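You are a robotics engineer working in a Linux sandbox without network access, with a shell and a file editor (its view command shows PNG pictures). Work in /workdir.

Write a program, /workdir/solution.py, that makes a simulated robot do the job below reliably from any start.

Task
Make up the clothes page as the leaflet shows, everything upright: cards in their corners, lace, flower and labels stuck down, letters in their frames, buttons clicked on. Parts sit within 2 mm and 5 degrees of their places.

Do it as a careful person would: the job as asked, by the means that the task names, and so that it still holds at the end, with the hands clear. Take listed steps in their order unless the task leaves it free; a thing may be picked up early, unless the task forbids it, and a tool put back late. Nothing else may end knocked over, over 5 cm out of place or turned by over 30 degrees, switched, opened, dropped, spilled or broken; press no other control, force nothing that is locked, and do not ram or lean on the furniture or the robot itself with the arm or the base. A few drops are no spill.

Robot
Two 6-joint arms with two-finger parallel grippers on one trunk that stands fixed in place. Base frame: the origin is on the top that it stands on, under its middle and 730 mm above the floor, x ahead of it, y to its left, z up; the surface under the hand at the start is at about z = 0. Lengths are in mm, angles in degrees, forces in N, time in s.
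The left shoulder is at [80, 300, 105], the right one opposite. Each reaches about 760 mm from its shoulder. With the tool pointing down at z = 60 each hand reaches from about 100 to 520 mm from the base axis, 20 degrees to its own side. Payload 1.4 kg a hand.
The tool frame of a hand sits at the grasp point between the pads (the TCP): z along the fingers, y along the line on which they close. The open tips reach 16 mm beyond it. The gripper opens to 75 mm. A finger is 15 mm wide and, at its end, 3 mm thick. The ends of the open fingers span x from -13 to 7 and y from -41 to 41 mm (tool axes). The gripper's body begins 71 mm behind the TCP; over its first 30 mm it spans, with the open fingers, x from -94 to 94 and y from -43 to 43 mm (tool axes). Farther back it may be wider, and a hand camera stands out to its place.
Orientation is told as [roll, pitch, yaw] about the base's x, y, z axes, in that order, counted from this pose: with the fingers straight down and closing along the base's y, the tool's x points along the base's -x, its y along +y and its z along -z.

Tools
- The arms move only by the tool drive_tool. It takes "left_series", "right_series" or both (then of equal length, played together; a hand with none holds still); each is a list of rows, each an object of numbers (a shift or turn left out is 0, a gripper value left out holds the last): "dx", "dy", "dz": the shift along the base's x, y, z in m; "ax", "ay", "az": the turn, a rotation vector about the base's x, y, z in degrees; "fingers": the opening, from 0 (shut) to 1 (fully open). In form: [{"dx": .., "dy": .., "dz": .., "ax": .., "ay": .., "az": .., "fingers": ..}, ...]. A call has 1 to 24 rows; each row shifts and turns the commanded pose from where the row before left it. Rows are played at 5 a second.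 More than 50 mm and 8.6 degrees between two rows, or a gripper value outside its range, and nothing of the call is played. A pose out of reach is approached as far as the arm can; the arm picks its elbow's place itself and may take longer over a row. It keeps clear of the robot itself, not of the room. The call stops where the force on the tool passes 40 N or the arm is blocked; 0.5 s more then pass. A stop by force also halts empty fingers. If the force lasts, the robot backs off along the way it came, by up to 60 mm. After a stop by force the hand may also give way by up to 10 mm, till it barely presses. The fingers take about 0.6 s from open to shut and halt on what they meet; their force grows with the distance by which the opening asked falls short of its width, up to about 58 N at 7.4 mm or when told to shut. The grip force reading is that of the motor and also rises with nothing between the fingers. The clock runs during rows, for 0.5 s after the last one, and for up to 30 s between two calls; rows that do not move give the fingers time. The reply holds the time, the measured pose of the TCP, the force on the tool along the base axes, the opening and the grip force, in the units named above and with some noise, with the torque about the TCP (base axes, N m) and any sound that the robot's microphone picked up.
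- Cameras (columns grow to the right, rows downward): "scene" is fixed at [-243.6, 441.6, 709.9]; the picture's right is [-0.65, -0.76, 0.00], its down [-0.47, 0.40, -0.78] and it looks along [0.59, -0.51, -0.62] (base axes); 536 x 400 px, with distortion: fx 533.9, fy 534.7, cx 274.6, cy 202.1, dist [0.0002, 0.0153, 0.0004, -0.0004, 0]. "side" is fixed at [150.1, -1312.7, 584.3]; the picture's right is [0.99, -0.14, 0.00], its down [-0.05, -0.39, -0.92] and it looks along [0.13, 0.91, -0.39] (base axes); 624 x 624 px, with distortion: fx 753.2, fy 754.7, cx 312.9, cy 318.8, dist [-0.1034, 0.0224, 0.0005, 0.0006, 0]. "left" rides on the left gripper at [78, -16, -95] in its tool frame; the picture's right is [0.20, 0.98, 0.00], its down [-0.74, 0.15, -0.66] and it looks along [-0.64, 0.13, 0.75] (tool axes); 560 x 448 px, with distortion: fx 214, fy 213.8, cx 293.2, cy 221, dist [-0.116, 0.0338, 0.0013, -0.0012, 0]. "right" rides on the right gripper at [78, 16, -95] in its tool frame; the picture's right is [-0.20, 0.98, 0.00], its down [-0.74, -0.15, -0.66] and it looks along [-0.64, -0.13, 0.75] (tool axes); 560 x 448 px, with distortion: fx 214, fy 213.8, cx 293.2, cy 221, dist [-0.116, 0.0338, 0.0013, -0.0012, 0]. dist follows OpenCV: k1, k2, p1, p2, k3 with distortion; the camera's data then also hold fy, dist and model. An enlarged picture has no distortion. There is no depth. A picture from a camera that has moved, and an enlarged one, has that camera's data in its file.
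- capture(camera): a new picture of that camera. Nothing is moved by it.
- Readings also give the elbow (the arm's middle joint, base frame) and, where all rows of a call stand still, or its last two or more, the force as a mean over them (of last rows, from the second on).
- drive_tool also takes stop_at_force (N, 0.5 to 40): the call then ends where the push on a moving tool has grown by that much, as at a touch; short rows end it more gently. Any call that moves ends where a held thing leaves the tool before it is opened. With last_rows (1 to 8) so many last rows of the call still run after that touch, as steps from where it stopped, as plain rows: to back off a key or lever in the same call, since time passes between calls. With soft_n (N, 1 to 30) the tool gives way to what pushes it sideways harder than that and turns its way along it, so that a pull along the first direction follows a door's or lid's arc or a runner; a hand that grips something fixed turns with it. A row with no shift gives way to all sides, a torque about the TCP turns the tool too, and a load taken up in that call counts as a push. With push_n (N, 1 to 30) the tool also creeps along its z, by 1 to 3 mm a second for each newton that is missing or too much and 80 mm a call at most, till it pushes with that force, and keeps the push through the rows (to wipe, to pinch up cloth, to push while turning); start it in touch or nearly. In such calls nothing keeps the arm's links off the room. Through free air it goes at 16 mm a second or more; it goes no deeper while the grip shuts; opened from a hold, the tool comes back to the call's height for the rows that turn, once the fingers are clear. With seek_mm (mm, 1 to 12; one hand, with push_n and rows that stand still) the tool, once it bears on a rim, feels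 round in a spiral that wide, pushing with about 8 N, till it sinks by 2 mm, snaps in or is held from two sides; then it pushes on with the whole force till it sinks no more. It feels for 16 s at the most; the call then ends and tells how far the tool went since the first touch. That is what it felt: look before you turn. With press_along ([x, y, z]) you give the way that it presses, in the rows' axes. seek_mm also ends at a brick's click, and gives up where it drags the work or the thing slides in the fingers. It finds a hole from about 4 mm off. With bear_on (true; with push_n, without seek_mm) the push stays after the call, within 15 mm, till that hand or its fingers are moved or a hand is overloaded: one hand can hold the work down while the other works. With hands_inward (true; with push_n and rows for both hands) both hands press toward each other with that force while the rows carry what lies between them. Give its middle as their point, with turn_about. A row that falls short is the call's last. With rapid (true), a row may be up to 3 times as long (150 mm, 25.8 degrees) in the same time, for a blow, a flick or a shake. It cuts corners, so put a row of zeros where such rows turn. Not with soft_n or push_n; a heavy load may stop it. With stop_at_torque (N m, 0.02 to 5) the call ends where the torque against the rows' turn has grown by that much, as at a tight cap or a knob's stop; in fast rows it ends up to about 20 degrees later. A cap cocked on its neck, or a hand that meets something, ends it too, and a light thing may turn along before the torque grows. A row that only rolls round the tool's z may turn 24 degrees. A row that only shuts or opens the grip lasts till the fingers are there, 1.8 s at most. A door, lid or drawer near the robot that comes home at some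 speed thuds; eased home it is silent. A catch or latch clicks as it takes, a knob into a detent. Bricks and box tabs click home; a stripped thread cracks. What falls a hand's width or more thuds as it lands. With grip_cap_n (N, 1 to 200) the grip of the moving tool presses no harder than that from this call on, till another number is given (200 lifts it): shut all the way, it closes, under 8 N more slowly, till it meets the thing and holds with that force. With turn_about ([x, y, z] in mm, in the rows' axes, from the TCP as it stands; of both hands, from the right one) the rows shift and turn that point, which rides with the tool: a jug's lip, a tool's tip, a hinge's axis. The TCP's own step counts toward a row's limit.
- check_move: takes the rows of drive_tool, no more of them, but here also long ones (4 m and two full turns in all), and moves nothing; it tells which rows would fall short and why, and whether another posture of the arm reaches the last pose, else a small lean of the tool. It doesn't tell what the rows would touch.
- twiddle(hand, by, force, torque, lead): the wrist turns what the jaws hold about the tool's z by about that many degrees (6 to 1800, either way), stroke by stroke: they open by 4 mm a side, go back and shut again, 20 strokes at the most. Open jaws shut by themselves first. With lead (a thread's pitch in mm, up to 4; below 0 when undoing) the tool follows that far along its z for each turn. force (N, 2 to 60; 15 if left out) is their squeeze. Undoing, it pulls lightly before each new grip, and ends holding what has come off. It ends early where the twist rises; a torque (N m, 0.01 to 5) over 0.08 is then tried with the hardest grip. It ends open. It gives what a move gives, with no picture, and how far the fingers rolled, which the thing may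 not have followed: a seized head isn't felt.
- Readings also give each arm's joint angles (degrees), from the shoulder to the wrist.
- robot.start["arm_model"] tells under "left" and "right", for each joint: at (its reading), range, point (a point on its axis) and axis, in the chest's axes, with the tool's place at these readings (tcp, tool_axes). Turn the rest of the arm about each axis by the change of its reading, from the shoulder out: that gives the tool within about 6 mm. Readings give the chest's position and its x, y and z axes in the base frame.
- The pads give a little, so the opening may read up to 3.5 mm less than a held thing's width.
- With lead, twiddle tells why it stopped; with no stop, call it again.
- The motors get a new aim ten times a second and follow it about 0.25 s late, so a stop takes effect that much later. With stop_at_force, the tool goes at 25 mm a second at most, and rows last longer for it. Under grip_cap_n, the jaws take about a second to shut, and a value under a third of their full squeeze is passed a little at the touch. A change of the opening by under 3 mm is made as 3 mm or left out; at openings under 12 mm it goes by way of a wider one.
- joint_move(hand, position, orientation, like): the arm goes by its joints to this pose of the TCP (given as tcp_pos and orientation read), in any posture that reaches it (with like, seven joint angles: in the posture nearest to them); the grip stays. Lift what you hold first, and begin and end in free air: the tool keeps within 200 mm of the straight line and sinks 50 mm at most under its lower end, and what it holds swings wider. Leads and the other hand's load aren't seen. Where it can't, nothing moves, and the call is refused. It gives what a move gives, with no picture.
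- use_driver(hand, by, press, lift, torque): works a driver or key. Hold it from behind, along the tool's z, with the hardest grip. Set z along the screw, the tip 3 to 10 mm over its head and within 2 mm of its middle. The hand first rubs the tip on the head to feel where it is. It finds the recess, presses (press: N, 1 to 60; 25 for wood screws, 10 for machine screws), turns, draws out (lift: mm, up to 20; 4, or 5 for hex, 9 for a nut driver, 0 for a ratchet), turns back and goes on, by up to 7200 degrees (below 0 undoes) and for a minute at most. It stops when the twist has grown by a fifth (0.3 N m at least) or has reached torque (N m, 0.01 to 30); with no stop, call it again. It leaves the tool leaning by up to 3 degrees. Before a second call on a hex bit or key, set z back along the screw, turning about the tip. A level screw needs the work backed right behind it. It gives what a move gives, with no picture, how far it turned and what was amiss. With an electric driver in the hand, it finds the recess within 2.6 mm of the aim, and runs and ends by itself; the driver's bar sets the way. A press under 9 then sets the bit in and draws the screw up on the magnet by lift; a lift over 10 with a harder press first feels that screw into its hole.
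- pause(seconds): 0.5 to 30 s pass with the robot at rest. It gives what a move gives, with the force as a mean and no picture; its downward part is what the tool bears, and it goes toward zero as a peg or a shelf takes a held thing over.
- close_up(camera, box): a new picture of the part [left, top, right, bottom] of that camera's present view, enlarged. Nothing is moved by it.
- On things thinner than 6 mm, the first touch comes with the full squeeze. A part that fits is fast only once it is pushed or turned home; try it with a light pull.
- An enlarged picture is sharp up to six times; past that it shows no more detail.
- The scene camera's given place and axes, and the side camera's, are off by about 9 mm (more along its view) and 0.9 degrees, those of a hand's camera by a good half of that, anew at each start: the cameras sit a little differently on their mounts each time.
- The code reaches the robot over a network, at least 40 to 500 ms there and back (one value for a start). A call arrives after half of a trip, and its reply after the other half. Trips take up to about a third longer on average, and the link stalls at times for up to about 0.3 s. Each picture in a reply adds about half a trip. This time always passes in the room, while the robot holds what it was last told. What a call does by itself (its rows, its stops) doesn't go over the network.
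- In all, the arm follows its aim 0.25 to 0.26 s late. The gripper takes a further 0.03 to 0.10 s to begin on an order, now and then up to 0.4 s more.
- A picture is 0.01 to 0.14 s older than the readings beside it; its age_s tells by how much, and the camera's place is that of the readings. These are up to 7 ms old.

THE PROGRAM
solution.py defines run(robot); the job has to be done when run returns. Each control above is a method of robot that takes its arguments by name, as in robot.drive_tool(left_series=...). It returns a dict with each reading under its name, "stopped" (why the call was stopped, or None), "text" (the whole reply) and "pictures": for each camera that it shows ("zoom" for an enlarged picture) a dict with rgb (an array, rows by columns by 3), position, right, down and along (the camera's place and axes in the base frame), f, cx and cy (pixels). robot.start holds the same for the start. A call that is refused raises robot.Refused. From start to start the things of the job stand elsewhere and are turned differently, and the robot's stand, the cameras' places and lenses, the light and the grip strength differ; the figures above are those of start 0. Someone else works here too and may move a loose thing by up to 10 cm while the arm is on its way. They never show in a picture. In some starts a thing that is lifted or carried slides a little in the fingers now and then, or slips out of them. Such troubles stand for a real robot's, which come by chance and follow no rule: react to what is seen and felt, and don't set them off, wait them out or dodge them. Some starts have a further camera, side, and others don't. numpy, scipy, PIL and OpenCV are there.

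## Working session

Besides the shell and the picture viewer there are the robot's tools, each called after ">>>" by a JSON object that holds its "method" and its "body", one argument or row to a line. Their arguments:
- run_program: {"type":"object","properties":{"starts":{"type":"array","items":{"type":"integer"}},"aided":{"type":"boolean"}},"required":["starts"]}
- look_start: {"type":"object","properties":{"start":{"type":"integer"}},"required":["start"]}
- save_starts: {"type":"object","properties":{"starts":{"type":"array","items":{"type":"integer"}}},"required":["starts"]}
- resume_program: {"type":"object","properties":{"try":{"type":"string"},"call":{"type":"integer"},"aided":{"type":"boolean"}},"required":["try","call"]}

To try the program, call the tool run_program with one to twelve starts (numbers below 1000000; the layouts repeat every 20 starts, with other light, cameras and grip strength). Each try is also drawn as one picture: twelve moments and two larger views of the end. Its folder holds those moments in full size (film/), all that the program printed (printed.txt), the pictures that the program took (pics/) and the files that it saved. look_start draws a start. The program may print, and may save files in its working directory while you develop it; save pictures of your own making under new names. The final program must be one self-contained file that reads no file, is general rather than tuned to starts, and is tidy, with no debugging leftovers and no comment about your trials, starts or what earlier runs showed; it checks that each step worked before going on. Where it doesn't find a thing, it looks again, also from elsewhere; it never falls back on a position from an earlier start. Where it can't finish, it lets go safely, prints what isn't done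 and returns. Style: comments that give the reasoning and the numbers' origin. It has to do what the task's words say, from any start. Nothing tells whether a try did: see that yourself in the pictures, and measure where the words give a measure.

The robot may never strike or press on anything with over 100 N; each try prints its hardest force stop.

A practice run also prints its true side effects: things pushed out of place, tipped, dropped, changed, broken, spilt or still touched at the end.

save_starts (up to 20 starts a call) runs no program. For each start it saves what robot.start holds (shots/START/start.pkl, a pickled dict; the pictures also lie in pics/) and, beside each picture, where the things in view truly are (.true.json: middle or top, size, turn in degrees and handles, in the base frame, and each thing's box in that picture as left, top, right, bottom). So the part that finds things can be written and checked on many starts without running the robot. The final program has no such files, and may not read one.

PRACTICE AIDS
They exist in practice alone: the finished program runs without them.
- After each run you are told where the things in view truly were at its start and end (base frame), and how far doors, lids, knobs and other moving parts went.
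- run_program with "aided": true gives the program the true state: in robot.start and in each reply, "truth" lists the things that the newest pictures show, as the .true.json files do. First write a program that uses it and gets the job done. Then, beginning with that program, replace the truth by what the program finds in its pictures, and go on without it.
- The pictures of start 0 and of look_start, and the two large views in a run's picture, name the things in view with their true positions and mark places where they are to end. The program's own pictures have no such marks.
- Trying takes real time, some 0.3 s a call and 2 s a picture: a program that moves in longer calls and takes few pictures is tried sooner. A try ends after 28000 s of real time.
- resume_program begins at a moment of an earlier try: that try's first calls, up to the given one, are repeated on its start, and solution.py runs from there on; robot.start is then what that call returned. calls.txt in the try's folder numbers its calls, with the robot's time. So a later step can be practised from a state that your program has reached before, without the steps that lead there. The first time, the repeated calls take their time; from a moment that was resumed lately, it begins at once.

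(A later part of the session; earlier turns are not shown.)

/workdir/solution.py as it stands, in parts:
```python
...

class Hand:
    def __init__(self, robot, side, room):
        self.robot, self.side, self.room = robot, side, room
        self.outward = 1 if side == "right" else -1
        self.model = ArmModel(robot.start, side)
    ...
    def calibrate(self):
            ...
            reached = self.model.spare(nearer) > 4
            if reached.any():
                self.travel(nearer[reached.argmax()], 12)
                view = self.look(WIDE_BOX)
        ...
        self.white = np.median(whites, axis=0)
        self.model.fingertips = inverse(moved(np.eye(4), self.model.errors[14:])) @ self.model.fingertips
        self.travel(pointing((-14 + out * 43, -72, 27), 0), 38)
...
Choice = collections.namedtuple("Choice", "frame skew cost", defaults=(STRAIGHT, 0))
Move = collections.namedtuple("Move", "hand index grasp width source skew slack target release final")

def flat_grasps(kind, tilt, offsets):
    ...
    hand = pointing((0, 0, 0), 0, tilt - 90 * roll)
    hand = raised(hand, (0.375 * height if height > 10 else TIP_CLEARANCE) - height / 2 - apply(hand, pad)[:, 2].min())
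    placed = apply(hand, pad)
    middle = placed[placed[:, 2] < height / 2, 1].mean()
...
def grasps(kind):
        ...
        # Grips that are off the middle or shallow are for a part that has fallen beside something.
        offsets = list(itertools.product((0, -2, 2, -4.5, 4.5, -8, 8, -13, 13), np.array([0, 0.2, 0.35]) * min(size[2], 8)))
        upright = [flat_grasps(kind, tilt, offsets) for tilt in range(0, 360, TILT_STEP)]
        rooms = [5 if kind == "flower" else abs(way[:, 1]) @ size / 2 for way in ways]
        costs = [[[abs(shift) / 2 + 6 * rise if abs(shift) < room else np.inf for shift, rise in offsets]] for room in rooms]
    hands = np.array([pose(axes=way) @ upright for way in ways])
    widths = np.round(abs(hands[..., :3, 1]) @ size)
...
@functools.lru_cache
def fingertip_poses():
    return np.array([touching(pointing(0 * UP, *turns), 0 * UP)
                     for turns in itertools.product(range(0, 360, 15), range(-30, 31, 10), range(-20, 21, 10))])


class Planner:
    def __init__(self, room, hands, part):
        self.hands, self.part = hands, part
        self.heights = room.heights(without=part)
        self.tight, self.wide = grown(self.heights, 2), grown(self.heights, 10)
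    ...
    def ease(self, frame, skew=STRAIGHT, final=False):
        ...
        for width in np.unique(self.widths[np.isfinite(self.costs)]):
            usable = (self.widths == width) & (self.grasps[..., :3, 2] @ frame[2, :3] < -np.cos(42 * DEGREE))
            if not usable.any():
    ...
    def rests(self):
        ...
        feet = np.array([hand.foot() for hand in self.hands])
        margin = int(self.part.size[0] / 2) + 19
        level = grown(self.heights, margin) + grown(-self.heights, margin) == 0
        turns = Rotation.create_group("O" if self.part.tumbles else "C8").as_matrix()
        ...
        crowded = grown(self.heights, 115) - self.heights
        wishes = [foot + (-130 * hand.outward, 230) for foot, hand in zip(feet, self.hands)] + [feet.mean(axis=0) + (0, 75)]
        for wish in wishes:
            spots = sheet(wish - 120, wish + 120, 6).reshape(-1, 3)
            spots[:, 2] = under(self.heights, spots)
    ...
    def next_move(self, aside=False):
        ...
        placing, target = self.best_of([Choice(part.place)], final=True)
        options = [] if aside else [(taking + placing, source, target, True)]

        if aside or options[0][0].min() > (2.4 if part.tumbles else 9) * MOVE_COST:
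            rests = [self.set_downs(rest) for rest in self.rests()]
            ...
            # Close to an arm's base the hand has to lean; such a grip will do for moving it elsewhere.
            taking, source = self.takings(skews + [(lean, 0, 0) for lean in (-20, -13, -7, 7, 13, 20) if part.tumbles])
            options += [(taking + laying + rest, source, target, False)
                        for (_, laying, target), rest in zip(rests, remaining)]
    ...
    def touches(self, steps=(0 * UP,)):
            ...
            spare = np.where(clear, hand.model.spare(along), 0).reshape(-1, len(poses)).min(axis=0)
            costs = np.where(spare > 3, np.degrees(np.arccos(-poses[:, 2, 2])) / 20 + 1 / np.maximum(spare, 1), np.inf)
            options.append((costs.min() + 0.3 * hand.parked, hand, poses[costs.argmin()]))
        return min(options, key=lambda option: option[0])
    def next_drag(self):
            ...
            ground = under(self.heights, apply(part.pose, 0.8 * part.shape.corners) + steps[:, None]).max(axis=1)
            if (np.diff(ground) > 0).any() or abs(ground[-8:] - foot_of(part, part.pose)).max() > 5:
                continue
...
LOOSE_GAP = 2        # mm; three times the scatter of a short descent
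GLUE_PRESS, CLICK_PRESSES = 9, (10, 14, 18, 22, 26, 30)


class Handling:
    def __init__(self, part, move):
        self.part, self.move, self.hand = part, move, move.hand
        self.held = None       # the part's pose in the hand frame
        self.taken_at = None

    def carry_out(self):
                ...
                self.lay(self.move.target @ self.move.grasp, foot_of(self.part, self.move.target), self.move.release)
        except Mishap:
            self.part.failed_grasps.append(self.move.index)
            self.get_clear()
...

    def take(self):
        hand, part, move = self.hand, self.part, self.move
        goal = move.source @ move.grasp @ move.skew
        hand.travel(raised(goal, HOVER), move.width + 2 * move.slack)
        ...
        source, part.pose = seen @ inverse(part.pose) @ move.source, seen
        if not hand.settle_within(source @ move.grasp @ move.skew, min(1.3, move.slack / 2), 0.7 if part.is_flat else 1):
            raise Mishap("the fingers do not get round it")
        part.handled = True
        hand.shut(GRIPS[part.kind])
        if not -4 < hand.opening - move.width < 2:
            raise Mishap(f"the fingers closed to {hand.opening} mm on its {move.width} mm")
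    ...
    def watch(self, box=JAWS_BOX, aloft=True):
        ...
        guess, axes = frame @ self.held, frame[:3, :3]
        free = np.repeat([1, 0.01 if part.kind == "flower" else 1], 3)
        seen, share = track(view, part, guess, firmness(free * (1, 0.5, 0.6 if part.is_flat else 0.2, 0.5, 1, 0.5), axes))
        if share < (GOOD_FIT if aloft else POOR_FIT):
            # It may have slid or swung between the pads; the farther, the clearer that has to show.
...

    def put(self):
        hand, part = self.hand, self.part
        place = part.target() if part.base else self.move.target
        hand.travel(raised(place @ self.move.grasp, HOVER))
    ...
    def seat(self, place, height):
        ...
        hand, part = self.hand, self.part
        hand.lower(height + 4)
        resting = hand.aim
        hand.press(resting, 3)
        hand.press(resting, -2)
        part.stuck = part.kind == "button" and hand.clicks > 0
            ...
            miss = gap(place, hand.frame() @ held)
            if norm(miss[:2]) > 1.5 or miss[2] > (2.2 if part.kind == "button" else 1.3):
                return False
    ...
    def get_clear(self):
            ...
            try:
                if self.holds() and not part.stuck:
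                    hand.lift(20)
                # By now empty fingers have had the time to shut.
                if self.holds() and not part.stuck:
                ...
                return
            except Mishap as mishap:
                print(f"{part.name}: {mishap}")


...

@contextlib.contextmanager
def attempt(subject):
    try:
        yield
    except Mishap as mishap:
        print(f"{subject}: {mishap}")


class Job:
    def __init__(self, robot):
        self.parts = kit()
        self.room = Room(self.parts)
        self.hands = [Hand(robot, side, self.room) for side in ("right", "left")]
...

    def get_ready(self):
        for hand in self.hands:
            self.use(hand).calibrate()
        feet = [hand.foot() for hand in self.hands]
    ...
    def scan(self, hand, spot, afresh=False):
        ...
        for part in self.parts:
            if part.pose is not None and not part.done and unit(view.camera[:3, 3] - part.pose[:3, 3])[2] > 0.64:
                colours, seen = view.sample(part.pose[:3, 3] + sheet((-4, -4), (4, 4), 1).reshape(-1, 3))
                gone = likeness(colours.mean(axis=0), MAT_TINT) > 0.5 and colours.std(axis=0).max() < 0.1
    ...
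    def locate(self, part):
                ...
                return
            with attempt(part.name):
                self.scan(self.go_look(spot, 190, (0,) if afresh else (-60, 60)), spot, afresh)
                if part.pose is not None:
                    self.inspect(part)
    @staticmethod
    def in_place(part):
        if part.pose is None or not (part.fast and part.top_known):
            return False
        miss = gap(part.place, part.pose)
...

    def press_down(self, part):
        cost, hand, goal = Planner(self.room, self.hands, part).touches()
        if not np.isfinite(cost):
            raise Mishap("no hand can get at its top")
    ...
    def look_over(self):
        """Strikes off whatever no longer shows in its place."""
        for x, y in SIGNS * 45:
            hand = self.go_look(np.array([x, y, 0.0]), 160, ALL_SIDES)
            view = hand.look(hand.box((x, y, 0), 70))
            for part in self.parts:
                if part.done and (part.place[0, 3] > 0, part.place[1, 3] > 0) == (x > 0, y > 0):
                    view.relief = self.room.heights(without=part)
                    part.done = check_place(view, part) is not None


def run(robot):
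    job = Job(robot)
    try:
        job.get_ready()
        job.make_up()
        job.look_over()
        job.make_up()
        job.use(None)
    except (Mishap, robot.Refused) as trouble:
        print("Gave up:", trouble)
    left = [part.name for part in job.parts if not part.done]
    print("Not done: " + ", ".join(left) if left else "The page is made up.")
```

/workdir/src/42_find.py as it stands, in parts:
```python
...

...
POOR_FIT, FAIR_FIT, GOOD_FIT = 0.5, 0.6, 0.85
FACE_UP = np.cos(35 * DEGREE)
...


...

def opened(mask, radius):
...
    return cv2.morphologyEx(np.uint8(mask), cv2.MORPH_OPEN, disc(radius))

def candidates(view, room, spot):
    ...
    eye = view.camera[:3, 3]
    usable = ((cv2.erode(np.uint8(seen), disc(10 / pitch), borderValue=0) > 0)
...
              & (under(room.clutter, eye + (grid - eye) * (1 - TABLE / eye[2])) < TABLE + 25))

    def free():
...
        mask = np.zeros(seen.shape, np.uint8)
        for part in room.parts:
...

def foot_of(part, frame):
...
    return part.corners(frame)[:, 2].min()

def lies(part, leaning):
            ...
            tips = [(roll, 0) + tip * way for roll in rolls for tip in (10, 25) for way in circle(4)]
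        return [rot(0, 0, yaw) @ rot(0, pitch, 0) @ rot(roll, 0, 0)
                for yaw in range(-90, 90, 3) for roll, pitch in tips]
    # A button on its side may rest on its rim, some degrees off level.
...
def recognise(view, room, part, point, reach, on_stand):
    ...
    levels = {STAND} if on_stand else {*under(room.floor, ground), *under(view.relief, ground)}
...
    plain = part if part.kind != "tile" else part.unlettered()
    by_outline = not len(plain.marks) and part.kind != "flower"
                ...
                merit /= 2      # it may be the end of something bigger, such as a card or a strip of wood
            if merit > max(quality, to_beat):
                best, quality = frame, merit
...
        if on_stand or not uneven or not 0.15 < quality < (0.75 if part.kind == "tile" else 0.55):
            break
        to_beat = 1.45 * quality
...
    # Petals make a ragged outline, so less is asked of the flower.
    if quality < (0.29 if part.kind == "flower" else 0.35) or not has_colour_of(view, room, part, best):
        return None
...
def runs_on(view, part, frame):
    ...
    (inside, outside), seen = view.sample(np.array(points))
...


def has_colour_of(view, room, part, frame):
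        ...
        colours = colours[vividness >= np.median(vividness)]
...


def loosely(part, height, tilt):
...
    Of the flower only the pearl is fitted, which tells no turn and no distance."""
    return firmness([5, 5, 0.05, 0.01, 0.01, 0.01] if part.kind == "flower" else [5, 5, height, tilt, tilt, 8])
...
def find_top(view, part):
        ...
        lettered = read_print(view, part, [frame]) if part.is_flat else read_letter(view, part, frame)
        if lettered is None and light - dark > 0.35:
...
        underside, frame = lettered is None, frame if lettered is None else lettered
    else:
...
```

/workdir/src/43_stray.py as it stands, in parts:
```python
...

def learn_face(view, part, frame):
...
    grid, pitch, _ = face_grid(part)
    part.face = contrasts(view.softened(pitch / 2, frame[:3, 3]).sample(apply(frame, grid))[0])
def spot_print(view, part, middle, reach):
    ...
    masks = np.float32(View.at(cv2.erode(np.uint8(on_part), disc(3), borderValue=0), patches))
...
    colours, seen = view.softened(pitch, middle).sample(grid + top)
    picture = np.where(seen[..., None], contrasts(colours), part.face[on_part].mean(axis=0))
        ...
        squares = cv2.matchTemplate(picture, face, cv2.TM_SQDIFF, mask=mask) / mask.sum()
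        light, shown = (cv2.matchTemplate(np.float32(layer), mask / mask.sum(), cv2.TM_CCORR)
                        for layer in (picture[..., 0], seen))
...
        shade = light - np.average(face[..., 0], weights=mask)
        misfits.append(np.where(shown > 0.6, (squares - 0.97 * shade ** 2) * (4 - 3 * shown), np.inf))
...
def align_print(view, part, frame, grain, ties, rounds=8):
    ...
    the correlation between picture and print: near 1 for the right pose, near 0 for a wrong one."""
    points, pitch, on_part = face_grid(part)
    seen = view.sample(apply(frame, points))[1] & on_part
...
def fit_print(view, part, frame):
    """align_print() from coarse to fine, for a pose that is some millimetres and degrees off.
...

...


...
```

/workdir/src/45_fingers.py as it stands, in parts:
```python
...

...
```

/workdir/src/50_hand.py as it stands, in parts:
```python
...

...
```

```bash
cd /workdir && cat > /tmp/e.py <<'EOF'
exec(open('/workdir/dev/ed.py').read())
sub('42', 'MAT_TINT, TABLE_TINT = …\n\ndef is_bare', '''MAT_TINT, TABLE_TINT = np.array([-0.21, -0.01]), np.array([0.07, -0.16])     # green, and pale wood
# Shares of a part's edges that the picture has. A busy background supplies up to half by chance.
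POOR_FIT, FAIR_FIT, GOOD_FIT = 0.5, 0.6, 0.85
FACE_UP = np.cos(35 * DEGREE)
STEEP_SIGHT = np.cos(50 * DEGREE)      # seen more from the side, things hide each other
''',
'''def opened(mask, radius):
''', '''def opened(mask, radius):
    """The mask without whatever is narrower than a disc of this radius."""
''',
'''    usable = ((cv2.erode(np.uint8(seen), disc(10 / pitch), borderValue=0) > 0) & (unit(eye - grid)[..., 2] > 0.64)
''', '''    usable = ((cv2.erode(np.uint8(seen), disc(10 / pitch), borderValue=0) > 0)
              & (unit(eye - grid)[..., 2] > STEEP_SIGHT)
''',
'''    def free():
''', '''    def free():
        """Where the picture shows no part that is known already."""
''',
'''def foot_of(part, frame):
''', '''def foot_of(part, frame):
    """The height of a part's lowest point."""
''',
'''@ rot(roll, 0, 0) for yaw in range(-90, 90, 3) for roll, pitch in tips]''', '''@ rot(roll, 0, 0)
                for yaw in range(-90, 90, 3) for roll, pitch in tips]''',
'''    uneven = np.ptp(under(view.relief, ground.mean(axis=0) + sheet((-1, -1), (1, 1), 0.2) * (reach + part.size[0] / 2)))
''', '''    around = ground.mean(axis=0) + sheet((-1, -1), (1, 1), 0.2) * (reach + part.size[0] / 2)
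    uneven = np.ptp(under(view.relief, around))
''',
'''            # A leaning pose has more ways to fit, so it has to fit clearly better.
            if merit''', '''            if merit''',
'''        if on_stand or not uneven or not 0.15''', '''        # A middling fit may mean that it leans on something. Leaning poses have more ways to fit
        # by chance, so one has to fit clearly better.
        if on_stand or not uneven or not 0.15''',
'''    # Petals make a ragged outline, so less is asked of the flower.
''', '''    # The quality is a product of two shares, each of which should be fair (0.6 x 0.6).
    # Petals make a ragged outline, so less is asked of the flower.
''',
'''    return np.mean((norm(contrasts(inside - outside) * (0.6, 1, 1), axis=1) < 0.09) & seen[1] & view.reaches(points[0]))
''', '''    alike = norm(contrasts(inside - outside) * (0.6, 1, 1), axis=1) < 0.09
    return np.mean(alike & seen[1] & view.reaches(points[0]))
''',
'''    limits = [0.12…\n\ndef loosely''', '''    limit = 0.12 + 0.2 * norm(part.tint) if part.is_flat else 0.35
    return colour_gap(part, colours) <= min([limit] + [colour_gap(other, colours) for other in rivals])
''',
'''    """Ties for a fit. Of the flower only the pearl is fitted, which tells no turn and no distance."""''',
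'''    """Ties for a fit that is free in plan, and unsure by so much in height and tilt.
    Of the flower only the pearl is fitted, which tells no turn and no distance."""''',
'''        if lettered is None and light - dark > 0.35:
            return False
''', '''        if lettered is None and light - dark > 0.35:
            return False      # an underside would be blank
''')
sub('43', '''def learn_face(view, part, frame):
''', '''def learn_face(view, part, frame):
    """Keeps a picture of the part's top."""
''',
'''    grid = sheet(middle[:2] - reach - half * pitch, middle[:2] + reach + half * pitch, pitch, STAND + part.size[2] / 2)
''', '''    extent = reach + half * pitch
    grid = sheet(middle[:2] - extent, middle[:2] + extent, pitch, STAND + part.size[2] / 2)
''',
'''cv2.TM_CCORR) for layer in (picture[..., 0], seen))
''', '''cv2.TM_CCORR)
                        for layer in (picture[..., 0], seen))
        # An even shade over all of it is nearly forgiven; a hidden share of it is not.
''',
'''    """align_print() from coarse to fine, for a pose that is some millimetres and degrees off."""
    soft…    # Edges tell tilt''', '''    """align_print() from coarse to fine, for a pose that is some millimetres and degrees off.
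    The correlation is marked down if the part's outline doesn't show round the print."""
    soft = view.softened(face_grid(part)[1] / 2, frame[:3, 3])

    def aligned(trial, grain):
        return align_print(soft, part, trial, grain, loosely(part, 4 / grain, 6 / grain))
    for grain in (4, 2, 1):
        frame, match = aligned(frame, grain)
    if match < 0.25:
        return frame, match
    # The lace's pattern repeats, so its fit may be a repeat or two off.
    shifts = LACE_REPEAT * np.arange(-2, 3) if part.kind == "lace" else [0]
    frame, match = max((aligned(frame @ pose((shift, 0, 0)), 1) for shift in shifts), key=lambda fit: fit[1])
''',
'''    outline = fit_shape(view, part.unlettered(), frame, firmness([0.1] * 6))[1]…\n\ndef at_rest''', '''    fixed = firmness([0.1] * 6)
    outline = fit_shape(view, part.unlettered(), frame, fixed)[1] / (GOOD_FIT if part.kind == "label" else FAIR_FIT)
    return frame, align_print(soft, part, frame, 1, fixed)[1] * min(outline, 1)
''',
'''            soft, ties = view.softened…            turned, match''', '''            soft = view.softened(face_grid(part)[1] / 2, frame[:3, 3])
            ties = firmness([0.5, 0.5, 0.05, 0.1, 0.1, 15])
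            fits = [align_print(soft, part, frame @ pose(axes=rot(0, 0, yaw)), 1.5, ties)
                    for yaw in range(-30, 31, 15)]
''',
'''            if match > 0.3:
''', '''            if match > 0.3:      # the petals stand up, so from another side they match only in part
''')
sub('45', '\ndef hide_gripper', '\n' + head("What a hand camera sees of its own gripper") + 'def hide_gripper',
'''    pieces = [finger''', '''    # Each finger in two convex pieces, and the gripper's body.
    pieces = [finger''',
'''        if not len(rows) or not 30 < rows.max() < 170:
''', '''        # The camera's mount is off by a few millimetres at most; beyond 3.5 it is something else.
        if not len(rows) or not 30 < rows.max() < 170:
''')
sub('50', 'HOVER = 35\n', 'HOVER = 35           # clears the flower, the tallest thing on the page (25 mm)\n',
'''    def call(self, control, **arguments):
        reply = getattr(self.robot, control)(**arguments)
''', '''    def call(self, control, **arguments):
        """Works one of the robot's controls, and listens for a button's click."""
        try:
            reply = getattr(self.robot, control)(**arguments)
        except self.robot.Refused as refusal:
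            raise Mishap(f"{control} was refused: {refusal}") from refusal
''',
'''

def pointing(''', '''

# A picture that shows too little may also make a fit break down; another look mends that too.
TROUBLES = (Mishap, ValueError, cv2.error)


def pointing(''',
'''            count = int(max(norm(step[:3]) / 49, norm(step[3:]) / 8.5)) + 1
''', '''            count = int(max(norm(step[:3]) / 49, norm(step[3:]) / 8.5)) + 1      # a row's limits: 50 mm, 8.6 degrees
''',
'''        short = np.clip(14 -''', '''        # The hand trails its aim by up to a centimetre, so it keeps 14 mm over and 10 mm beside things.
        short = np.clip(14 -''',
'''        back[3:5] = -np.linalg.solve(slopes[:2, 3:5], slopes[:2] @ back)
''', '''        back[3:5] = -np.linalg.solve(slopes[:2, 3:5], slopes[:2] @ back)      # the wrist keeps the way upright
''',
'''        self.drive([*np.linspace(self.aim, ramp[0], int(abs(ramp[0] - self.aim).max() / 3.5) + 2)[1:], ramp[0], *ramp])
''', '''        rise = np.linspace(self.aim, ramp[0], int(abs(ramp[0] - self.aim).max() / 3.5) + 2)[1:]
        self.drive([*rise, ramp[0], *ramp])
''',
'''        path = self.model.postures([moved(inverse(self.drift) @ start, shift * share) for share in np.linspace(0, 1, 18)])
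''', '''        start = inverse(self.drift) @ start
        path = self.model.postures([moved(start, shift * share) for share in np.linspace(0, 1, 18)])
''',
'''    def open(self, opening, steady=False):
''', '''    def open(self, opening, steady=False):
        """Lets go; `steady` as in shut(), for a hand that doesn't rest on anything."""
''',
'''        pixels = self.lens.project(spot + radius * np.c_[circle(8), np.zeros(8)], self.frame() @ inverse(self.model.fingertips))
''', '''        camera = self.frame() @ inverse(self.model.fingertips)
        pixels = self.lens.project(spot + radius * np.c_[circle(8), np.zeros(8)], camera)
''',
'''        half = self.lens.size / 2 * np.clip''', '''        # Past six times, an enlarged picture shows no more.
        half = self.lens.size / 2 * np.clip''',
'''                if 2 < np.degrees(np.arctan(back)) - tilt < 24:
''', '''                if 2 < np.degrees(np.arctan(back)) - tilt < 24:      # between the picture's edge and the fingers
''',
'''    def park(self):
''', '''    def park(self):
        """Takes the hand well clear of the page and of the other arm."""
''')
EOF
python /tmp/e.py && ./build.sh
```

```text
(no output)
```

```bash
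cd /workdir && cat > /tmp/e.py <<'EOF'
exec(open('/workdir/dev/ed.py').read())
sub('50', '''

def pointing(''', '''

@contextlib.contextmanager
def attempt(subject):
    """Reports a trouble and goes on."""
    try:
        yield
    except TROUBLES as trouble:
        print(f"{subject}: {trouble}")


def pointing(''',
'''class Hand:
''', '''class Hand:
    """Drives one arm by its motors' angles. Its frame has the tool's axes, between the fingertips."""

''',
'''            if reached.any():
                self.travel(nearer''', '''            if not reached.any():
                continue
            with attempt("looking for the page"):
                self.travel(nearer''',
'''        self.model.fingertips = inverse(moved(''', '''        # The fingertips are measured over the empty place of a card, where the page is plain.
        self.model.fingertips = inverse(moved(''')
sub('60', '''Move = collections.namedtuple(''', '''# `index` names the hand and grasp; `slack` and `release` are the fingers' room at source and target.
Move = collections.namedtuple(''',
'''    hand = raised(hand, (0.375 * height if height > 10 else TIP_CLEARANCE) - height / 2 - apply(hand, pad)[:, 2].min())
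''', '''    clearance = 0.375 * height if height > 10 else TIP_CLEARANCE      # a tall thing is held just past its middle
    hand = raised(hand, clearance - height / 2 - apply(hand, pad)[:, 2].min())
''',
'''        offsets = list(itertools.product((0, -2, 2, -4.5, 4.5, -8, 8, -13, 13), np.array([0, 0.2, 0.35]) * min(size[2], 8)))
''', '''        rises = np.array([0, 0.2, 0.35]) * min(size[2], 8)
        offsets = list(itertools.product((0, -2, 2, -4.5, 4.5, -8, 8, -13, 13), rises))
''',
'''for shift, rise in offsets]] for room in rooms]''', '''for shift, rise in offsets]]
                 for room in rooms]''',
'''def fingertip_poses():
''', '''def fingertip_poses():
    """Hand poses that have the shut fingertips at the origin."""
''',
'''class Planner:
''', '''class Planner:
    """Weighs the ways of handling one part in the room as it now is."""

''',
'''            usable = (self.widths == width) &''', '''            # Tilted by 45 degrees, the finger's slanting edge would lie on the table.
            usable = (self.widths == width) &''',
'''        margin = int(self.part.size[0] / 2) + 19
''', '''        margin = int(self.part.size[0] / 2) + 19      # room for the open fingers, and to topple
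''',
'''        wishes = [foot + (-130 * hand.outward, 230) for foot, hand in zip(feet, self.hands)] + [feet.mean(axis=0) + (0, 75)]
        for wish in wishes:
''', '''        # Some 260 to 310 mm from an arm's foot, its hand can tilt far both ways.
        wishes = [foot + (-130 * hand.outward, 230) for foot, hand in zip(feet, self.hands)]
        for wish in wishes + [feet.mean(axis=0) + (0, 75)]:
''',
'''        if aside or options[0][0].min()''', '''        # If the direct way is poor, the cost of going on from each rest is worked out backwards
        # from the place, for up to four moves. Cards and glued parts are set down only if they must be.
        if aside or options[0][0].min()''',
'''            taking, source = self.takings(skews + [(lean, 0, 0) for lean in (-20, -13, -7, 7, 13, 20) if part.tumbles])
''', '''            leans = [(lean, 0, 0) for lean in (-20, -13, -7, 7, 13, 20) if part.tumbles]
            taking, source = self.takings(skews + leans)
''',
'''            costs = np.where(spare > 3, np.degrees(np.arccos(-poses[:, 2, 2])) / 20 + 1 / np.maximum(spare, 1), np.inf)
''', '''            costs = np.where(spare > 3, slant / 20 + 1 / np.maximum(spare, 1), np.inf)
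''',
'''        options = []
        for hand in self.hands:
''', '''        slant, options = np.degrees(np.arccos(-poses[:, 2, 2])), []
        for hand in self.hands:
''',
'''            if (np.diff(ground) > 0).any()''', '''            # It can't be drawn up a step, and would tumble off a high one.
            if (np.diff(ground) > 0).any()''')
sub('65', '''GLUE_PRESS, CLICK_PRESSES = 9, (10, 14, 18, 22, 26, 30)
''', '''GLUE_PRESS = 9       # N; a light push, with some to spare for the joints' friction
CLICK_PRESSES = (10, 14, 18, 22, 26, 30)      # N; a push fit takes 5 to 25
''',
'''class Handling:
''', '''class Handling:
    """Carries out a planned move, and leaves the hand empty and raised whatever happens."""

''',
'''        self.taken_at = None
''', '''        self.taken_at = None   # how to lay it back
''',
'''        except Mishap:
''', '''        except TROUBLES:
''',
'''    def take(self):
''', '''    def take(self):
        """Takes the part up, after a last look from just over it: someone may have moved it."""
''',
'''        if not hand.settle_within(source @ move.grasp @ move.skew, min(1.3, move.slack / 2), 0.7 if part.is_flat else 1):
''', '''        goal = source @ move.grasp @ move.skew
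        if not hand.settle_within(goal, min(1.3, move.slack / 2), 0.7 if part.is_flat else 1):
''',
'''        if not -4 < hand.opening''', '''        # The pads give, so the opening may read up to 3.5 mm short.
        if not -4 < hand.opening''',
'''        free = np.repeat([1, 0.01 if part.kind == "flower" else 1], 3)
        seen, share = track(view, part, guess, firmness(free * (1, 0.5, 0.6 if part.is_flat else 0.2, 0.5, 1, 0.5), axes))
''', '''        free = np.repeat([1, 0.01 if part.kind == "flower" else 1], 3)      # the flower's pearl tells no turn
        doubts = 1, 0.5, 0.6 if part.is_flat else 0.2, 0.5, 1, 0.5
        seen, share = track(view, part, guess, firmness(free * doubts, axes))
''',
'''    def put(self):
''', '''    def put(self):
        """Brings the held part to its place on the page."""
''',
'''        hand.lower(height + 4)
''', '''        hand.lower(height + 4)      # the joints are soft, so 4 mm beyond is a light touch
''',
'''        hand.press(resting, 3)
''', '''        # A small push settles it. That is taken back, so that the picture shows it unloaded.
        hand.press(resting, 3)
''',
'''            if norm(miss[:2]) > 1.5 or miss[2] >''', '''            # The heights are half that of a stud and of a rim.
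            if norm(miss[:2]) > 1.5 or miss[2] >''',
'''            try:
                if self.holds() and not part.stuck:
                    hand.lift(20)''', '''            with attempt(part.name):
                if self.holds() and not part.stuck:
                    hand.lift(20)''',
'''            except Mishap as mishap:
                print(f"{part.name}: {mishap}")
''', '')
sub('70', '@contextlib.contextmanager…class Job:\n', '', 'class Job:\n', '''class Job:
    """Both hands, the parts, and the order of the work."""

''',
'''    def get_ready(self):
''', '''    def get_ready(self):
        """Finds the page, the arms' errors and the parts."""
''',
'''            if part.pose is not None and not part.done and unit(view.camera[:3, 3] - part.pose[:3, 3])[2] > 0.64:
                colours…        for part, point in candidates''', '''            if part.pose is None or part.done or unit(view.camera[:3, 3] - part.pose[:3, 3])[2] < STEEP_SIGHT:
                continue
            colours, seen = view.sample(part.pose[:3, 3] + sheet((-4, -4), (4, 4), 1).reshape(-1, 3))
            gone = likeness(colours.mean(axis=0), MAT_TINT) > 0.5 and colours.std(axis=0).max() < 0.1
            if seen.all() and (gone or (afresh and norm(part.pose[:3, 3] - spot) < 120)):
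                part.pose = None
''',
'''    def in_place(part):
''', '''    def in_place(part):
        """Whether a part, as last seen, is fast and within the task's 2 mm and 5 degrees."""
''',
'''    def press_down(self, part):
''', '''    def press_down(self, part):
        """Makes the glue under a part take."""
''',
'''        for x, y in SIGNS * 45:
            hand…''', '''        for x, y in SIGNS * 45:
            with attempt("looking the page over"):
                hand = self.go_look(np.array([x, y, 0.0]), 160, ALL_SIDES)
                view = hand.look(hand.box((x, y, 0), 70))
                for part in self.parts:
                    if part.done and (part.place[0, 3] > 0, part.place[1, 3] > 0) == (x > 0, y > 0):
                        view.relief = self.room.heights(without=part)
                        part.done = check_place(view, part) is not None


def run(robot):
    job = Job(robot)
    with attempt("Gave up"):
        job.get_ready()
        job.make_up()
        job.look_over()
        job.make_up()
    for hand in job.hands:
        with attempt("parking"):
            hand.park()
    undone = [part.name for part in job.parts if not part.done]
    print("Not done: " + ", ".join(undone) if undone else "The page is made up.")
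''')
EOF
python /tmp/e.py && ./build.sh && awk 'length>118' solution.py | wc -l && cat > dev/unused.py <<'EOF'
import ast,collections,re,builtins
s=open('/workdir/solution.py').read(); t=ast.parse(s)
c=collections.Counter([n.id for n in ast.walk(t) if isinstance(n,ast.Name) and isinstance(n.ctx,ast.Load)]+[n.attr for n in ast.walk(t) if isinstance(n,ast.Attribute) and isinstance(n.ctx,ast.Load)])
d={n.name for n in ast.walk(t) if isinstance(n,(ast.FunctionDef,ast.ClassDef))}|{n.id for n in ast.walk(t) if isinstance(n,ast.Name) and isinstance(n.ctx,ast.Store)}|{n.attr for n in ast.walk(t) if isinstance(n,ast.Attribute) and isinstance(n.ctx,ast.Store)}|{(a.asname or a.name) for n in ast.walk(t) if isinstance(n,(ast.Import,ast.ImportFrom)) for a in n.names}|{n.arg for n in ast.walk(t) if isinstance(n,ast.arg)}|{n.name for n in ast.walk(t) if isinstance(n,ast.ExceptHandler) and n.name}
print('unused',[x for x in d if not c[x]]); print('undefined',{n.id for n in ast.walk(t) if isinstance(n,ast.Name)}-d-set(dir(builtins)))
for f in ast.walk(t):
    if isinstance(f,ast.FunctionDef):
        L={n.id for n in ast.walk(f) if isinstance(n,ast.Name) and isinstance(n.ctx,ast.Load)}
        S={n.id for n in ast.walk(f) if isinstance(n,ast.Name) and isinstance(n.ctx,ast.Store)}|{a.arg for a in f.args.args}
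        if S-L-{'_'}: print(f.name,S-L-{'_'})
EOF
python dev/unused.py; grep -n -i -E "trial|start [0-9]|earlier run|debug" solution.py | grep '#' ; ./build.sh dev/guard.py dev/shim.py dev/exp29.py
```

```text
0
unused ['run', '__init__', '_']
undefined set()
align_print {'pitch'}
```

```bash
cd /workdir && sed -i 's/    points, pitch, on_part = face_grid(part)/    points, _, on_part = face_grid(part)/' src/43_stray.py && grep -n "face_grid(part)" src/43_stray.py | head -4 && ./build.sh dev/guard.py dev/shim.py dev/exp29.py
```

```text
7:def face_grid(part):
23:    grid, pitch, _ = face_grid(part)
29:    points, fine, on_part = face_grid(part)
57:    points, _, on_part = face_grid(part)
```

>>> {"method": "run_program", "body": {
  "starts": [120,121,122,123,124,125,126,127],
  "aided": true
}}

```text
start 120: the program ran to its end; ended at 1960 s after 933 calls; force stops 0; side effects: none; picture: runs/031_start120/film.png
truly, at the start (base frame, mm): outfit card middle [453.0, 135.0, 28.0], turned -90.0 degrees; floral card middle [353.0, 260.0, 28.0], turned -90.0 degrees; style card middle [353.0, 135.0, 28.0], turned -90.0 degrees; brands card middle [453.0, 260.0, 28.0], turned -90.0 degrees; lace trim middle [258.0, 240.0, 27.0], turned -90.0 degrees; peach flower middle [258.0, 125.0, 33.0], turned -90.0 degrees; clothing label middle [338.0, -330.0, 28.0], turned -90.0 degrees; clothing label middle [338.0, -415.0, 28.0], turned -90.0 degrees; clothing label middle [338.0, -245.0, 28.0], turned -90.0 degrees; letter tile middle [461.0, -291.0, 24.0], turned 74.0 degrees; letter tile middle [425.0, -382.0, 24.0], turned -59.0 degrees; letter tile middle [327.0, -458.0, 24.0], turned 11.0 degrees; letter tile middle [490.0, -32.0,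 24.0], turned -87.0 degrees; letter tile middle [482.0, -505.0, 6.0], turned -175.0 degrees; letter tile middle [466.0, -212.0, 24.0], turned -100.0 degrees; letter tile middle [557.0, -300.0, 9.0], turned 71.0 degrees
truly, at the end (base frame, mm): outfit card middle [363.0, -13.0, 25.0], turned -90.0 degrees; floral card middle [364.0, -100.0, 25.0], turned -90.0 degrees; style card middle [283.0, -14.0, 25.0], turned -90.0 degrees; brands card middle [284.0, -100.0, 25.0], turned -90.0 degrees; lace trim middle [363.0, -100.0, 29.0], turned -90.0 degrees; peach flower middle [363.0, -81.0, 39.0], turned -90.0 degrees; clothing label middle [301.0, -92.0, 30.0], turned 90.0 degrees; clothing label middle [283.0, -91.0, 30.0], turned -90.0 degrees; clothing label middle [266.0, -90.0, 30.0], turned -90.0 degrees; letter tile middle [461.0, -291.0, 24.0], turned 74.0 degrees; letter tile middle [425.0, -382.0, 24.0], turned -59.0 degrees; letter tile middle [327.0, -458.0, 24.0], turned 11.0 degrees; letter tile middle [490.0, -32.0, 24.0], turned -87.0 degrees; letter tile middle [482.0, -505.0, 6.0], turned -175.0 degrees; letter tile middle [466.0, -212.0, 24.0], turned -100.0 degrees; letter tile middle [557.0, -300.0, 9.0], turned 71.0 degrees
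Not done: letter C, letter L, letter O, letter T, letter H, letter E, letter S, button 1, button 2, button 3, button 4
calls 933 cpu 391 wall 1906 MB 369

start 121: the program ran to its end; ended at 1543 s after 850 calls; force stops 0; side effects: none; picture: runs/031_start121/film.png
truly, at the start (base frame, mm): outfit card middle [453.0, 135.0, 28.0], turned -90.0 degrees; floral card middle [353.0, 260.0, 28.0], turned -90.0 degrees; style card middle [353.0, 135.0, 28.0], turned -90.0 degrees; brands card middle [453.0, 260.0, 28.0], turned -90.0 degrees; lace trim middle [258.0, 240.0, 27.0], turned -90.0 degrees; peach flower middle [258.0, 125.0, 33.0], turned -90.0 degrees; clothing label middle [338.0, -330.0, 28.0], turned -90.0 degrees; clothing label middle [338.0, -415.0, 28.0], turned -90.0 degrees; clothing label middle [338.0, -245.0, 28.0], turned -90.0 degrees; letter tile middle [388.0, -490.0, 6.0], turned -57.0 degrees; letter tile middle [509.0, -431.0, 24.0], turned 76.0 degrees; letter tile middle [480.0, -368.0, 24.0], turned 6.0 degrees; letter tile middle [379.0, -200.0, 24.0], turned -77.0 degrees; letter tile middle [429.0, -423.0, 24.0], turned 19.0 degrees; letter tile middle [484.0, -258.0, 24.0], turned 179.0 degrees; letter tile middle [466.0, -331.0, 24.0], turned 87.0 degrees
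truly, at the end (base frame, mm): outfit card middle [363.0, -13.0, 25.0], turned -90.0 degrees; floral card middle [363.0, -98.0, 25.0], turned -90.0 degrees; style card middle [283.0, -13.0, 25.0], turned -90.0 degrees; brands card middle [283.0, -99.0, 25.0], turned -90.0 degrees; lace trim middle [363.0, -99.0, 29.0], turned -90.0 degrees; peach flower middle [364.0, -81.0, 39.0], turned -91.0 degrees; clothing label middle [300.0, -91.0, 30.0], turned -90.0 degrees; clothing label middle [283.0, -91.0, 30.0], turned -90.0 degrees; clothing label middle [266.0, -91.0, 30.0], turned -90.0 degrees; letter tile middle [388.0, -490.0, 6.0], turned -57.0 degrees; letter tile middle [509.0, -431.0, 24.0], turned 76.0 degrees; letter tile middle [480.0, -368.0, 24.0], turned 6.0 degrees; letter tile middle [379.0, -200.0, 24.0], turned -77.0 degrees; letter tile middle [429.0, -423.0, 24.0], turned 19.0 degrees; letter tile middle [484.0, -258.0, 24.0], turned 179.0 degrees; letter tile middle [466.0, -331.0, 24.0], turned 87.0 degrees
Not done: letter C, letter L, letter O, letter T, letter H, letter E, letter S, button 1, button 2, button 3, button 4
calls 850 cpu 190 wall 1499 MB 297

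start 122: the program ran to its end; ended at 1651 s after 789 calls; force stops 0; side effects: none; picture: runs/031_start122/film.png
truly, at the start (base frame, mm): outfit card middle [453.0, 185.0, 28.0], turned -90.0 degrees; floral card middle [353.0, 310.0, 28.0], turned -90.0 degrees; style card middle [353.0, 185.0, 28.0], turned -90.0 degrees; brands card middle [453.0, 310.0, 28.0], turned -90.0 degrees; lace trim middle [258.0, 290.0, 27.0], turned -90.0 degrees; peach flower middle [258.0, 175.0, 33.0], turned -90.0 degrees; clothing label middle [338.0, -280.0, 28.0], turned -90.0 degrees; clothing label middle [338.0, -365.0, 28.0], turned -90.0 degrees; clothing label middle [338.0, -195.0, 28.0], turned -90.0 degrees; letter tile middle [525.0, -270.0, 9.0], turned -121.0 degrees; letter tile middle [297.0, -425.0, 9.0], turned -102.0 degrees; letter tile middle [480.0, -359.0, 24.0], turned -42.0 degrees; letter tile middle [377.0, -199.0, 24.0], turned -113.0 degrees; letter tile middle [499.0, -398.0, 24.0], turned 13.0 degrees; letter tile middle [494.0, -148.0, 24.0], turned -104.0 degrees; letter tile middle [460.0, -268.0, 24.0], turned 86.0 degrees
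truly, at the end (base frame, mm): outfit card middle [363.0, 37.0, 25.0], turned -90.0 degrees; floral card middle [363.0, -49.0, 25.0], turned -90.0 degrees; style card middle [283.0, 37.0, 25.0], turned -90.0 degrees; brands card middle [283.0, -49.0, 25.0], turned -90.0 degrees; lace trim middle [363.0, -48.0, 29.0], turned -90.0 degrees; peach flower middle [364.0, -31.0, 39.0], turned -90.0 degrees; clothing label middle [299.0, -42.0, 30.0], turned -90.0 degrees; clothing label middle [283.0, -40.0, 30.0], turned -90.0 degrees; clothing label middle [266.0, -40.0, 30.0], turned -90.0 degrees; letter tile middle [525.0, -270.0, 9.0], turned -121.0 degrees; letter tile middle [297.0, -425.0, 9.0], turned -102.0 degrees; letter tile middle [480.0, -359.0, 24.0], turned -42.0 degrees; letter tile middle [377.0, -199.0, 24.0], turned -113.0 degrees; letter tile middle [499.0, -398.0, 24.0], turned 13.0 degrees; letter tile middle [494.0, -148.0, 24.0], turned -104.0 degrees; letter tile middle [460.0, -268.0, 24.0], turned 86.0 degrees
Not done: letter C, letter L, letter O, letter T, letter H, letter E, letter S, button 1, button 2, button 3, button 4
calls 789 cpu 321 wall 1649 MB 361

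start 123: the program ran to its end; ended at 714 s after 359 calls; force stops 0; side effects: none; picture: runs/031_start123/film.png
truly, at the start (base frame, mm): outfit card middle [453.0, 235.0, 28.0], turned -90.0 degrees; floral card middle [353.0, 360.0, 28.0], turned -90.0 degrees; style card middle [353.0, 235.0, 28.0], turned -90.0 degrees; brands card middle [453.0, 360.0, 28.0], turned -90.0 degrees; lace trim middle [258.0, 340.0, 27.0], turned -90.0 degrees; peach flower middle [258.0, 225.0, 33.0], turned -90.0 degrees; clothing label middle [338.0, -230.0, 28.0], turned -90.0 degrees; clothing label middle [338.0, -315.0, 28.0], turned -90.0 degrees; clothing label middle [338.0, -145.0, 28.0], turned -90.0 degrees; letter tile middle [522.0, -332.0, 9.0], turned -88.0 degrees; letter tile middle [506.0, -261.0, 24.0], turned 63.0 degrees; letter tile middle [328.0, -374.0, 9.0], turned -5.0 degrees; letter tile middle [392.0, -108.0, 24.0], turned -145.0 degrees; letter tile middle [396.0, -225.0, 24.0], turned -41.0 degrees; letter tile middle [465.0, -37.0, 24.0], turned 92.0 degrees; letter tile middle [436.0, -357.0, 24.0], turned 106.0 degrees
truly, at the end (base frame, mm): outfit card middle [363.0, 88.0, 25.0], turned -90.0 degrees; floral card middle [386.0, 351.0, 25.0], turned -96.0 degrees; style card middle [284.0, 87.0, 25.0], turned -89.0 degrees; brands card middle [445.0, 361.0, 28.0], turned -93.0 degrees; lace trim middle [258.0, 340.0, 27.0], turned -90.0 degrees; peach flower middle [258.0, 225.0, 33.0], turned -90.0 degrees; clothing label middle [338.0, -230.0, 28.0], turned -90.0 degrees; clothing label middle [338.0, -315.0, 28.0], turned -90.0 degrees; clothing label middle [338.0, -145.0, 28.0], turned -90.0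 degrees; letter tile middle [522.0, -332.0, 9.0], turned -88.0 degrees; letter tile middle [506.0, -261.0, 24.0], turned 63.0 degrees; letter tile middle [328.0, -374.0, 9.0], turned -5.0 degrees; letter tile middle [392.0, -108.0, 24.0], turned -145.0 degrees; letter tile middle [396.0, -225.0, 24.0], turned -41.0 degrees; letter tile middle [465.0, -37.0, 24.0], turned 92.0 degrees; letter tile middle [436.0, -357.0, 24.0], turned 106.0 degrees
Not done: floral card, brands card, lace, flower, grey label, red label, black label, letter C, letter L, letter O, letter T, letter H, letter E, letter S, button 1, button 2, button 3, button 4
calls 359 cpu 109 wall 702 MB 297

start 124: the program ran to its end; ended at 1172 s after 641 calls; force stops 0; side effects: none; picture: runs/031_start124/film.png
truly, at the start (base frame, mm): outfit card middle [453.0, 135.0, 28.0], turned -90.0 degrees; floral card middle [353.0, 260.0, 28.0], turned -90.0 degrees; style card middle [353.0, 135.0, 28.0], turned -90.0 degrees; brands card middle [453.0, 260.0, 28.0], turned -90.0 degrees; lace trim middle [258.0, 240.0, 27.0], turned -90.0 degrees; peach flower middle [258.0, 125.0, 33.0], turned -90.0 degrees; clothing label middle [338.0, -330.0, 28.0], turned -90.0 degrees; clothing label middle [338.0, -415.0, 28.0], turned -90.0 degrees; clothing label middle [338.0, -245.0, 28.0], turned -90.0 degrees; letter tile middle [390.0, -440.0, 24.0], turned -88.0 degrees; letter tile middle [493.0, -295.0, 24.0], turned 120.0 degrees; letter tile middle [468.0, -446.0, 24.0], turned 12.0 degrees; letter tile middle [496.0, 25.0, 24.0], turned 121.0 degrees; letter tile middle [442.0, -412.0, 24.0], turned 74.0 degrees; letter tile middle [478.0, -191.0, 24.0], turned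 -75.0 degrees; letter tile middle [524.0, -368.0, 6.0], turned -90.0 degrees
truly, at the end (base frame, mm): outfit card middle [363.0, -12.0, 25.0], turned -90.0 degrees; floral card middle [364.0, -100.0, 25.0], turned -90.0 degrees; style card middle [283.0, -14.0, 25.0], turned -90.0 degrees; brands card middle [283.0, -99.0, 25.0], turned -90.0 degrees; lace trim middle [364.0, -100.0, 29.0], turned -90.0 degrees; peach flower middle [363.0, -81.0, 39.0], turned -95.0 degrees; clothing label middle [299.0, -94.0, 30.0], turned -90.0 degrees; clothing label middle [283.0, -91.0, 30.0], turned -90.0 degrees; clothing label middle [266.0, -92.0, 30.0], turned -90.0 degrees; letter tile middle [390.0, -440.0, 24.0], turned -88.0 degrees; letter tile middle [493.0, -295.0, 24.0], turned 120.0 degrees; letter tile middle [468.0, -446.0, 24.0], turned 12.0 degrees; letter tile middle [496.0, 25.0, 24.0], turned 121.0 degrees; letter tile middle [442.0, -412.0, 24.0], turned 74.0 degrees; letter tile middle [478.0, -191.0, 24.0], turned -74.0 degrees; letter tile middle [524.0, -368.0, 6.0], turned -90.0 degrees
Not done: grey label, letter C, letter L, letter O, letter T, letter H, letter E, letter S, button 1, button 2, button 3, button 4
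calls 641 cpu 161 wall 1134 MB 366

start 125: the program ran to its end; ended at 1821 s after 1001 calls; force stops 0; side effects: page label black is still touched; picture: runs/031_start125/film.png
truly, at the start (base frame, mm): outfit card middle [453.0, 185.0, 28.0], turned -90.0 degrees; floral card middle [353.0, 310.0, 28.0], turned -90.0 degrees; style card middle [353.0, 185.0, 28.0], turned -90.0 degrees; brands card middle [453.0, 310.0, 28.0], turned -90.0 degrees; lace trim middle [258.0, 290.0, 27.0], turned -90.0 degrees; peach flower middle [258.0, 175.0, 33.0], turned -90.0 degrees; clothing label middle [338.0, -280.0, 28.0], turned -90.0 degrees; clothing label middle [338.0, -365.0, 28.0], turned -90.0 degrees; clothing label middle [338.0, -195.0, 28.0], turned -90.0 degrees; letter tile middle [505.0, -250.0, 24.0], turned 127.0 degrees; letter tile middle [488.0, -343.0, 24.0], turned -94.0 degrees; letter tile middle [411.0, -388.0, 24.0], turned 109.0 degrees; letter tile middle [369.0, -198.0, 24.0], turned -146.0 degrees; letter tile middle [437.0, -266.0, 24.0], turned -100.0 degrees; letter tile middle [408.0, -197.0, 24.0], turned -106.0 degrees; letter tile middle [451.0, -403.0, 24.0], turned -150.0 degrees
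truly, at the end (base frame, mm): outfit card middle [363.0, 37.0, 25.0], turned -90.0 degrees; floral card middle [363.0, -48.0, 25.0], turned -90.0 degrees; style card middle [282.0, 38.0, 25.0], turned -90.0 degrees; brands card middle [283.0, -48.0, 24.0], turned -90.0 degrees; lace trim middle [363.0, -48.0, 29.0], turned -90.0 degrees; peach flower middle [272.0, 171.0, 29.0], turned -90.0 degrees; clothing label middle [300.0, -42.0, 30.0], turned -90.0 degrees; clothing label middle [276.0, -176.0, 25.0], turned 27.0 degrees; clothing label middle [266.0, -41.0, 30.0], turned -90.0 degrees; letter tile middle [505.0, -250.0, 24.0], turned 127.0 degrees; letter tile middle [488.0, -343.0, 24.0], turned -94.0 degrees; letter tile middle [411.0, -388.0, 24.0], turned 109.0 degrees; letter tile middle [369.0, -198.0, 24.0], turned -146.0 degrees; letter tile middle [437.0, -266.0, 24.0], turned -100.0 degrees; letter tile middle [408.0, -197.0, 24.0], turned -106.0 degrees; letter tile middle [451.0, -403.0, 24.0], turned -150.0 degrees
 if N[0]>MAXCALLS[0]: raise RuntimeError('too many calls')
                         ^^^^^^^^^^^^^^^^^^^^^^^^^^^^^^^^^^^^
RuntimeError: too many calls

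calls 1001 cpu 446 wall 1891 MB 365

start 126: the program ran to its end; ended at 2001 s after 832 calls; force stops 0; side effects: none; picture: runs/031_start126/film.png
truly, at the start (base frame, mm): outfit card middle [453.0, 135.0, 28.0], turned -90.0 degrees; floral card middle [353.0, 260.0, 28.0], turned -90.0 degrees; style card middle [353.0, 135.0, 28.0], turned -90.0 degrees; brands card middle [453.0, 260.0, 28.0], turned -90.0 degrees; lace trim middle [258.0, 240.0, 27.0], turned -90.0 degrees; peach flower middle [258.0, 125.0, 33.0], turned -90.0 degrees; clothing label middle [338.0, -330.0, 28.0], turned -90.0 degrees; clothing label middle [338.0, -415.0, 28.0], turned -90.0 degrees; clothing label middle [338.0, -245.0, 28.0], turned -90.0 degrees; letter tile middle [451.0, -526.0, 6.0], turned -159.0 degrees; letter tile middle [429.0, -396.0, 24.0], turned 146.0 degrees; letter tile middle [484.0, -473.0, 10.0], turned 119.0 degrees; letter tile middle [484.0, 48.0, 24.0], turned -136.0 degrees; letter tile middle [478.0, -381.0, 24.0], turned 32.0 degrees; letter tile middle [494.0, -189.0, 24.0], turned 109.0 degrees; letter tile middle [402.0, -350.0, 24.0], turned -18.0 degrees
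truly, at the end (base frame, mm): outfit card middle [364.0, -13.0, 25.0], turned -90.0 degrees; floral card middle [363.0, -100.0, 25.0], turned -90.0 degrees; style card middle [283.0, -12.0, 25.0], turned -90.0 degrees; brands card middle [283.0, -99.0, 25.0], turned -90.0 degrees; lace trim middle [364.0, -100.0, 29.0], turned -90.0 degrees; peach flower middle [364.0, -81.0, 39.0], turned -90.0 degrees; clothing label middle [344.0, -251.0, 34.0], turned -90.0 degrees; clothing label middle [283.0, -91.0, 30.0], turned -90.0 degrees; clothing label middle [338.0, -245.0, 28.0], turned -90.0 degrees; letter tile middle [451.0, -526.0, 6.0], turned -159.0 degrees; letter tile middle [429.0, -396.0, 24.0], turned 145.0 degrees; letter tile middle [484.0, -473.0, 10.0], turned 119.0 degrees; letter tile middle [484.0, 48.0, 24.0], turned -136.0 degrees; letter tile middle [478.0, -381.0, 24.0], turned 32.0 degrees; letter tile middle [494.0, -189.0, 24.0], turned 109.0 degrees; letter tile middle [393.0, -284.0, 24.0], turned -16.0 degrees
Not done: grey label, black label, letter C, letter L, letter O, letter T, letter H, letter E, letter S, button 1, button 2, button 3, button 4
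calls 832 cpu 459 wall 1924 MB 323

start 127: the program ran to its end; ended at 1230 s after 682 calls; force stops 0; side effects: none; picture: runs/031_start127/film.png
truly, at the start (base frame, mm): outfit card middle [453.0, 135.0, 28.0], turned -90.0 degrees; floral card middle [353.0, 260.0, 28.0], turned -90.0 degrees; style card middle [353.0, 135.0, 28.0], turned -90.0 degrees; brands card middle [453.0, 260.0, 28.0], turned -90.0 degrees; lace trim middle [258.0, 240.0, 27.0], turned -90.0 degrees; peach flower middle [258.0, 125.0, 33.0], turned -90.0 degrees; clothing label middle [338.0, -330.0, 28.0], turned -90.0 degrees; clothing label middle [338.0, -415.0, 28.0], turned -90.0 degrees; clothing label middle [338.0, -245.0, 28.0], turned -90.0 degrees; letter tile middle [478.0, -438.0, 24.0], turned 111.0 degrees; letter tile middle [433.0, -477.0, 6.0], turned -65.0 degrees; letter tile middle [472.0, -360.0, 24.0], turned -33.0 degrees; letter tile middle [494.0, -124.0, 24.0], turned 22.0 degrees; letter tile middle [524.0, -394.0, 9.0], turned -47.0 degrees; letter tile middle [463.0, -50.0, 24.0], turned -77.0 degrees; letter tile middle [496.0, -313.0, 24.0], turned 76.0 degrees
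truly, at the end (base frame, mm): outfit card middle [363.0, -13.0, 25.0], turned -90.0 degrees; floral card middle [363.0, -99.0, 25.0], turned -90.0 degrees; style card middle [283.0, -14.0, 25.0], turned -90.0 degrees; brands card middle [283.0, -100.0, 25.0], turned -90.0 degrees; lace trim middle [363.0, -99.0, 29.0], turned -90.0 degrees; peach flower middle [363.0, -81.0, 39.0], turned -89.0 degrees; clothing label middle [300.0, -91.0, 30.0], turned -90.0 degrees; clothing label middle [283.0, -91.0, 30.0], turned -90.0 degrees; clothing label middle [265.0, -91.0, 30.0], turned -90.0 degrees; letter tile middle [478.0, -438.0, 24.0], turned 111.0 degrees; letter tile middle [433.0, -477.0, 6.0], turned -65.0 degrees; letter tile middle [472.0, -360.0, 24.0], turned -33.0 degrees; letter tile middle [494.0, -124.0, 24.0], turned 22.0 degrees; letter tile middle [524.0, -394.0, 9.0], turned -47.0 degrees; letter tile middle [463.0, -50.0, 24.0], turned -77.0 degrees; letter tile middle [496.0, -313.0, 24.0], turned 76.0 degrees
Not done: letter C, letter L, letter O, letter T, letter H, letter E, letter S, button 1, button 2, button 3, button 4
calls 682 cpu 177 wall 1207 MB 297
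```

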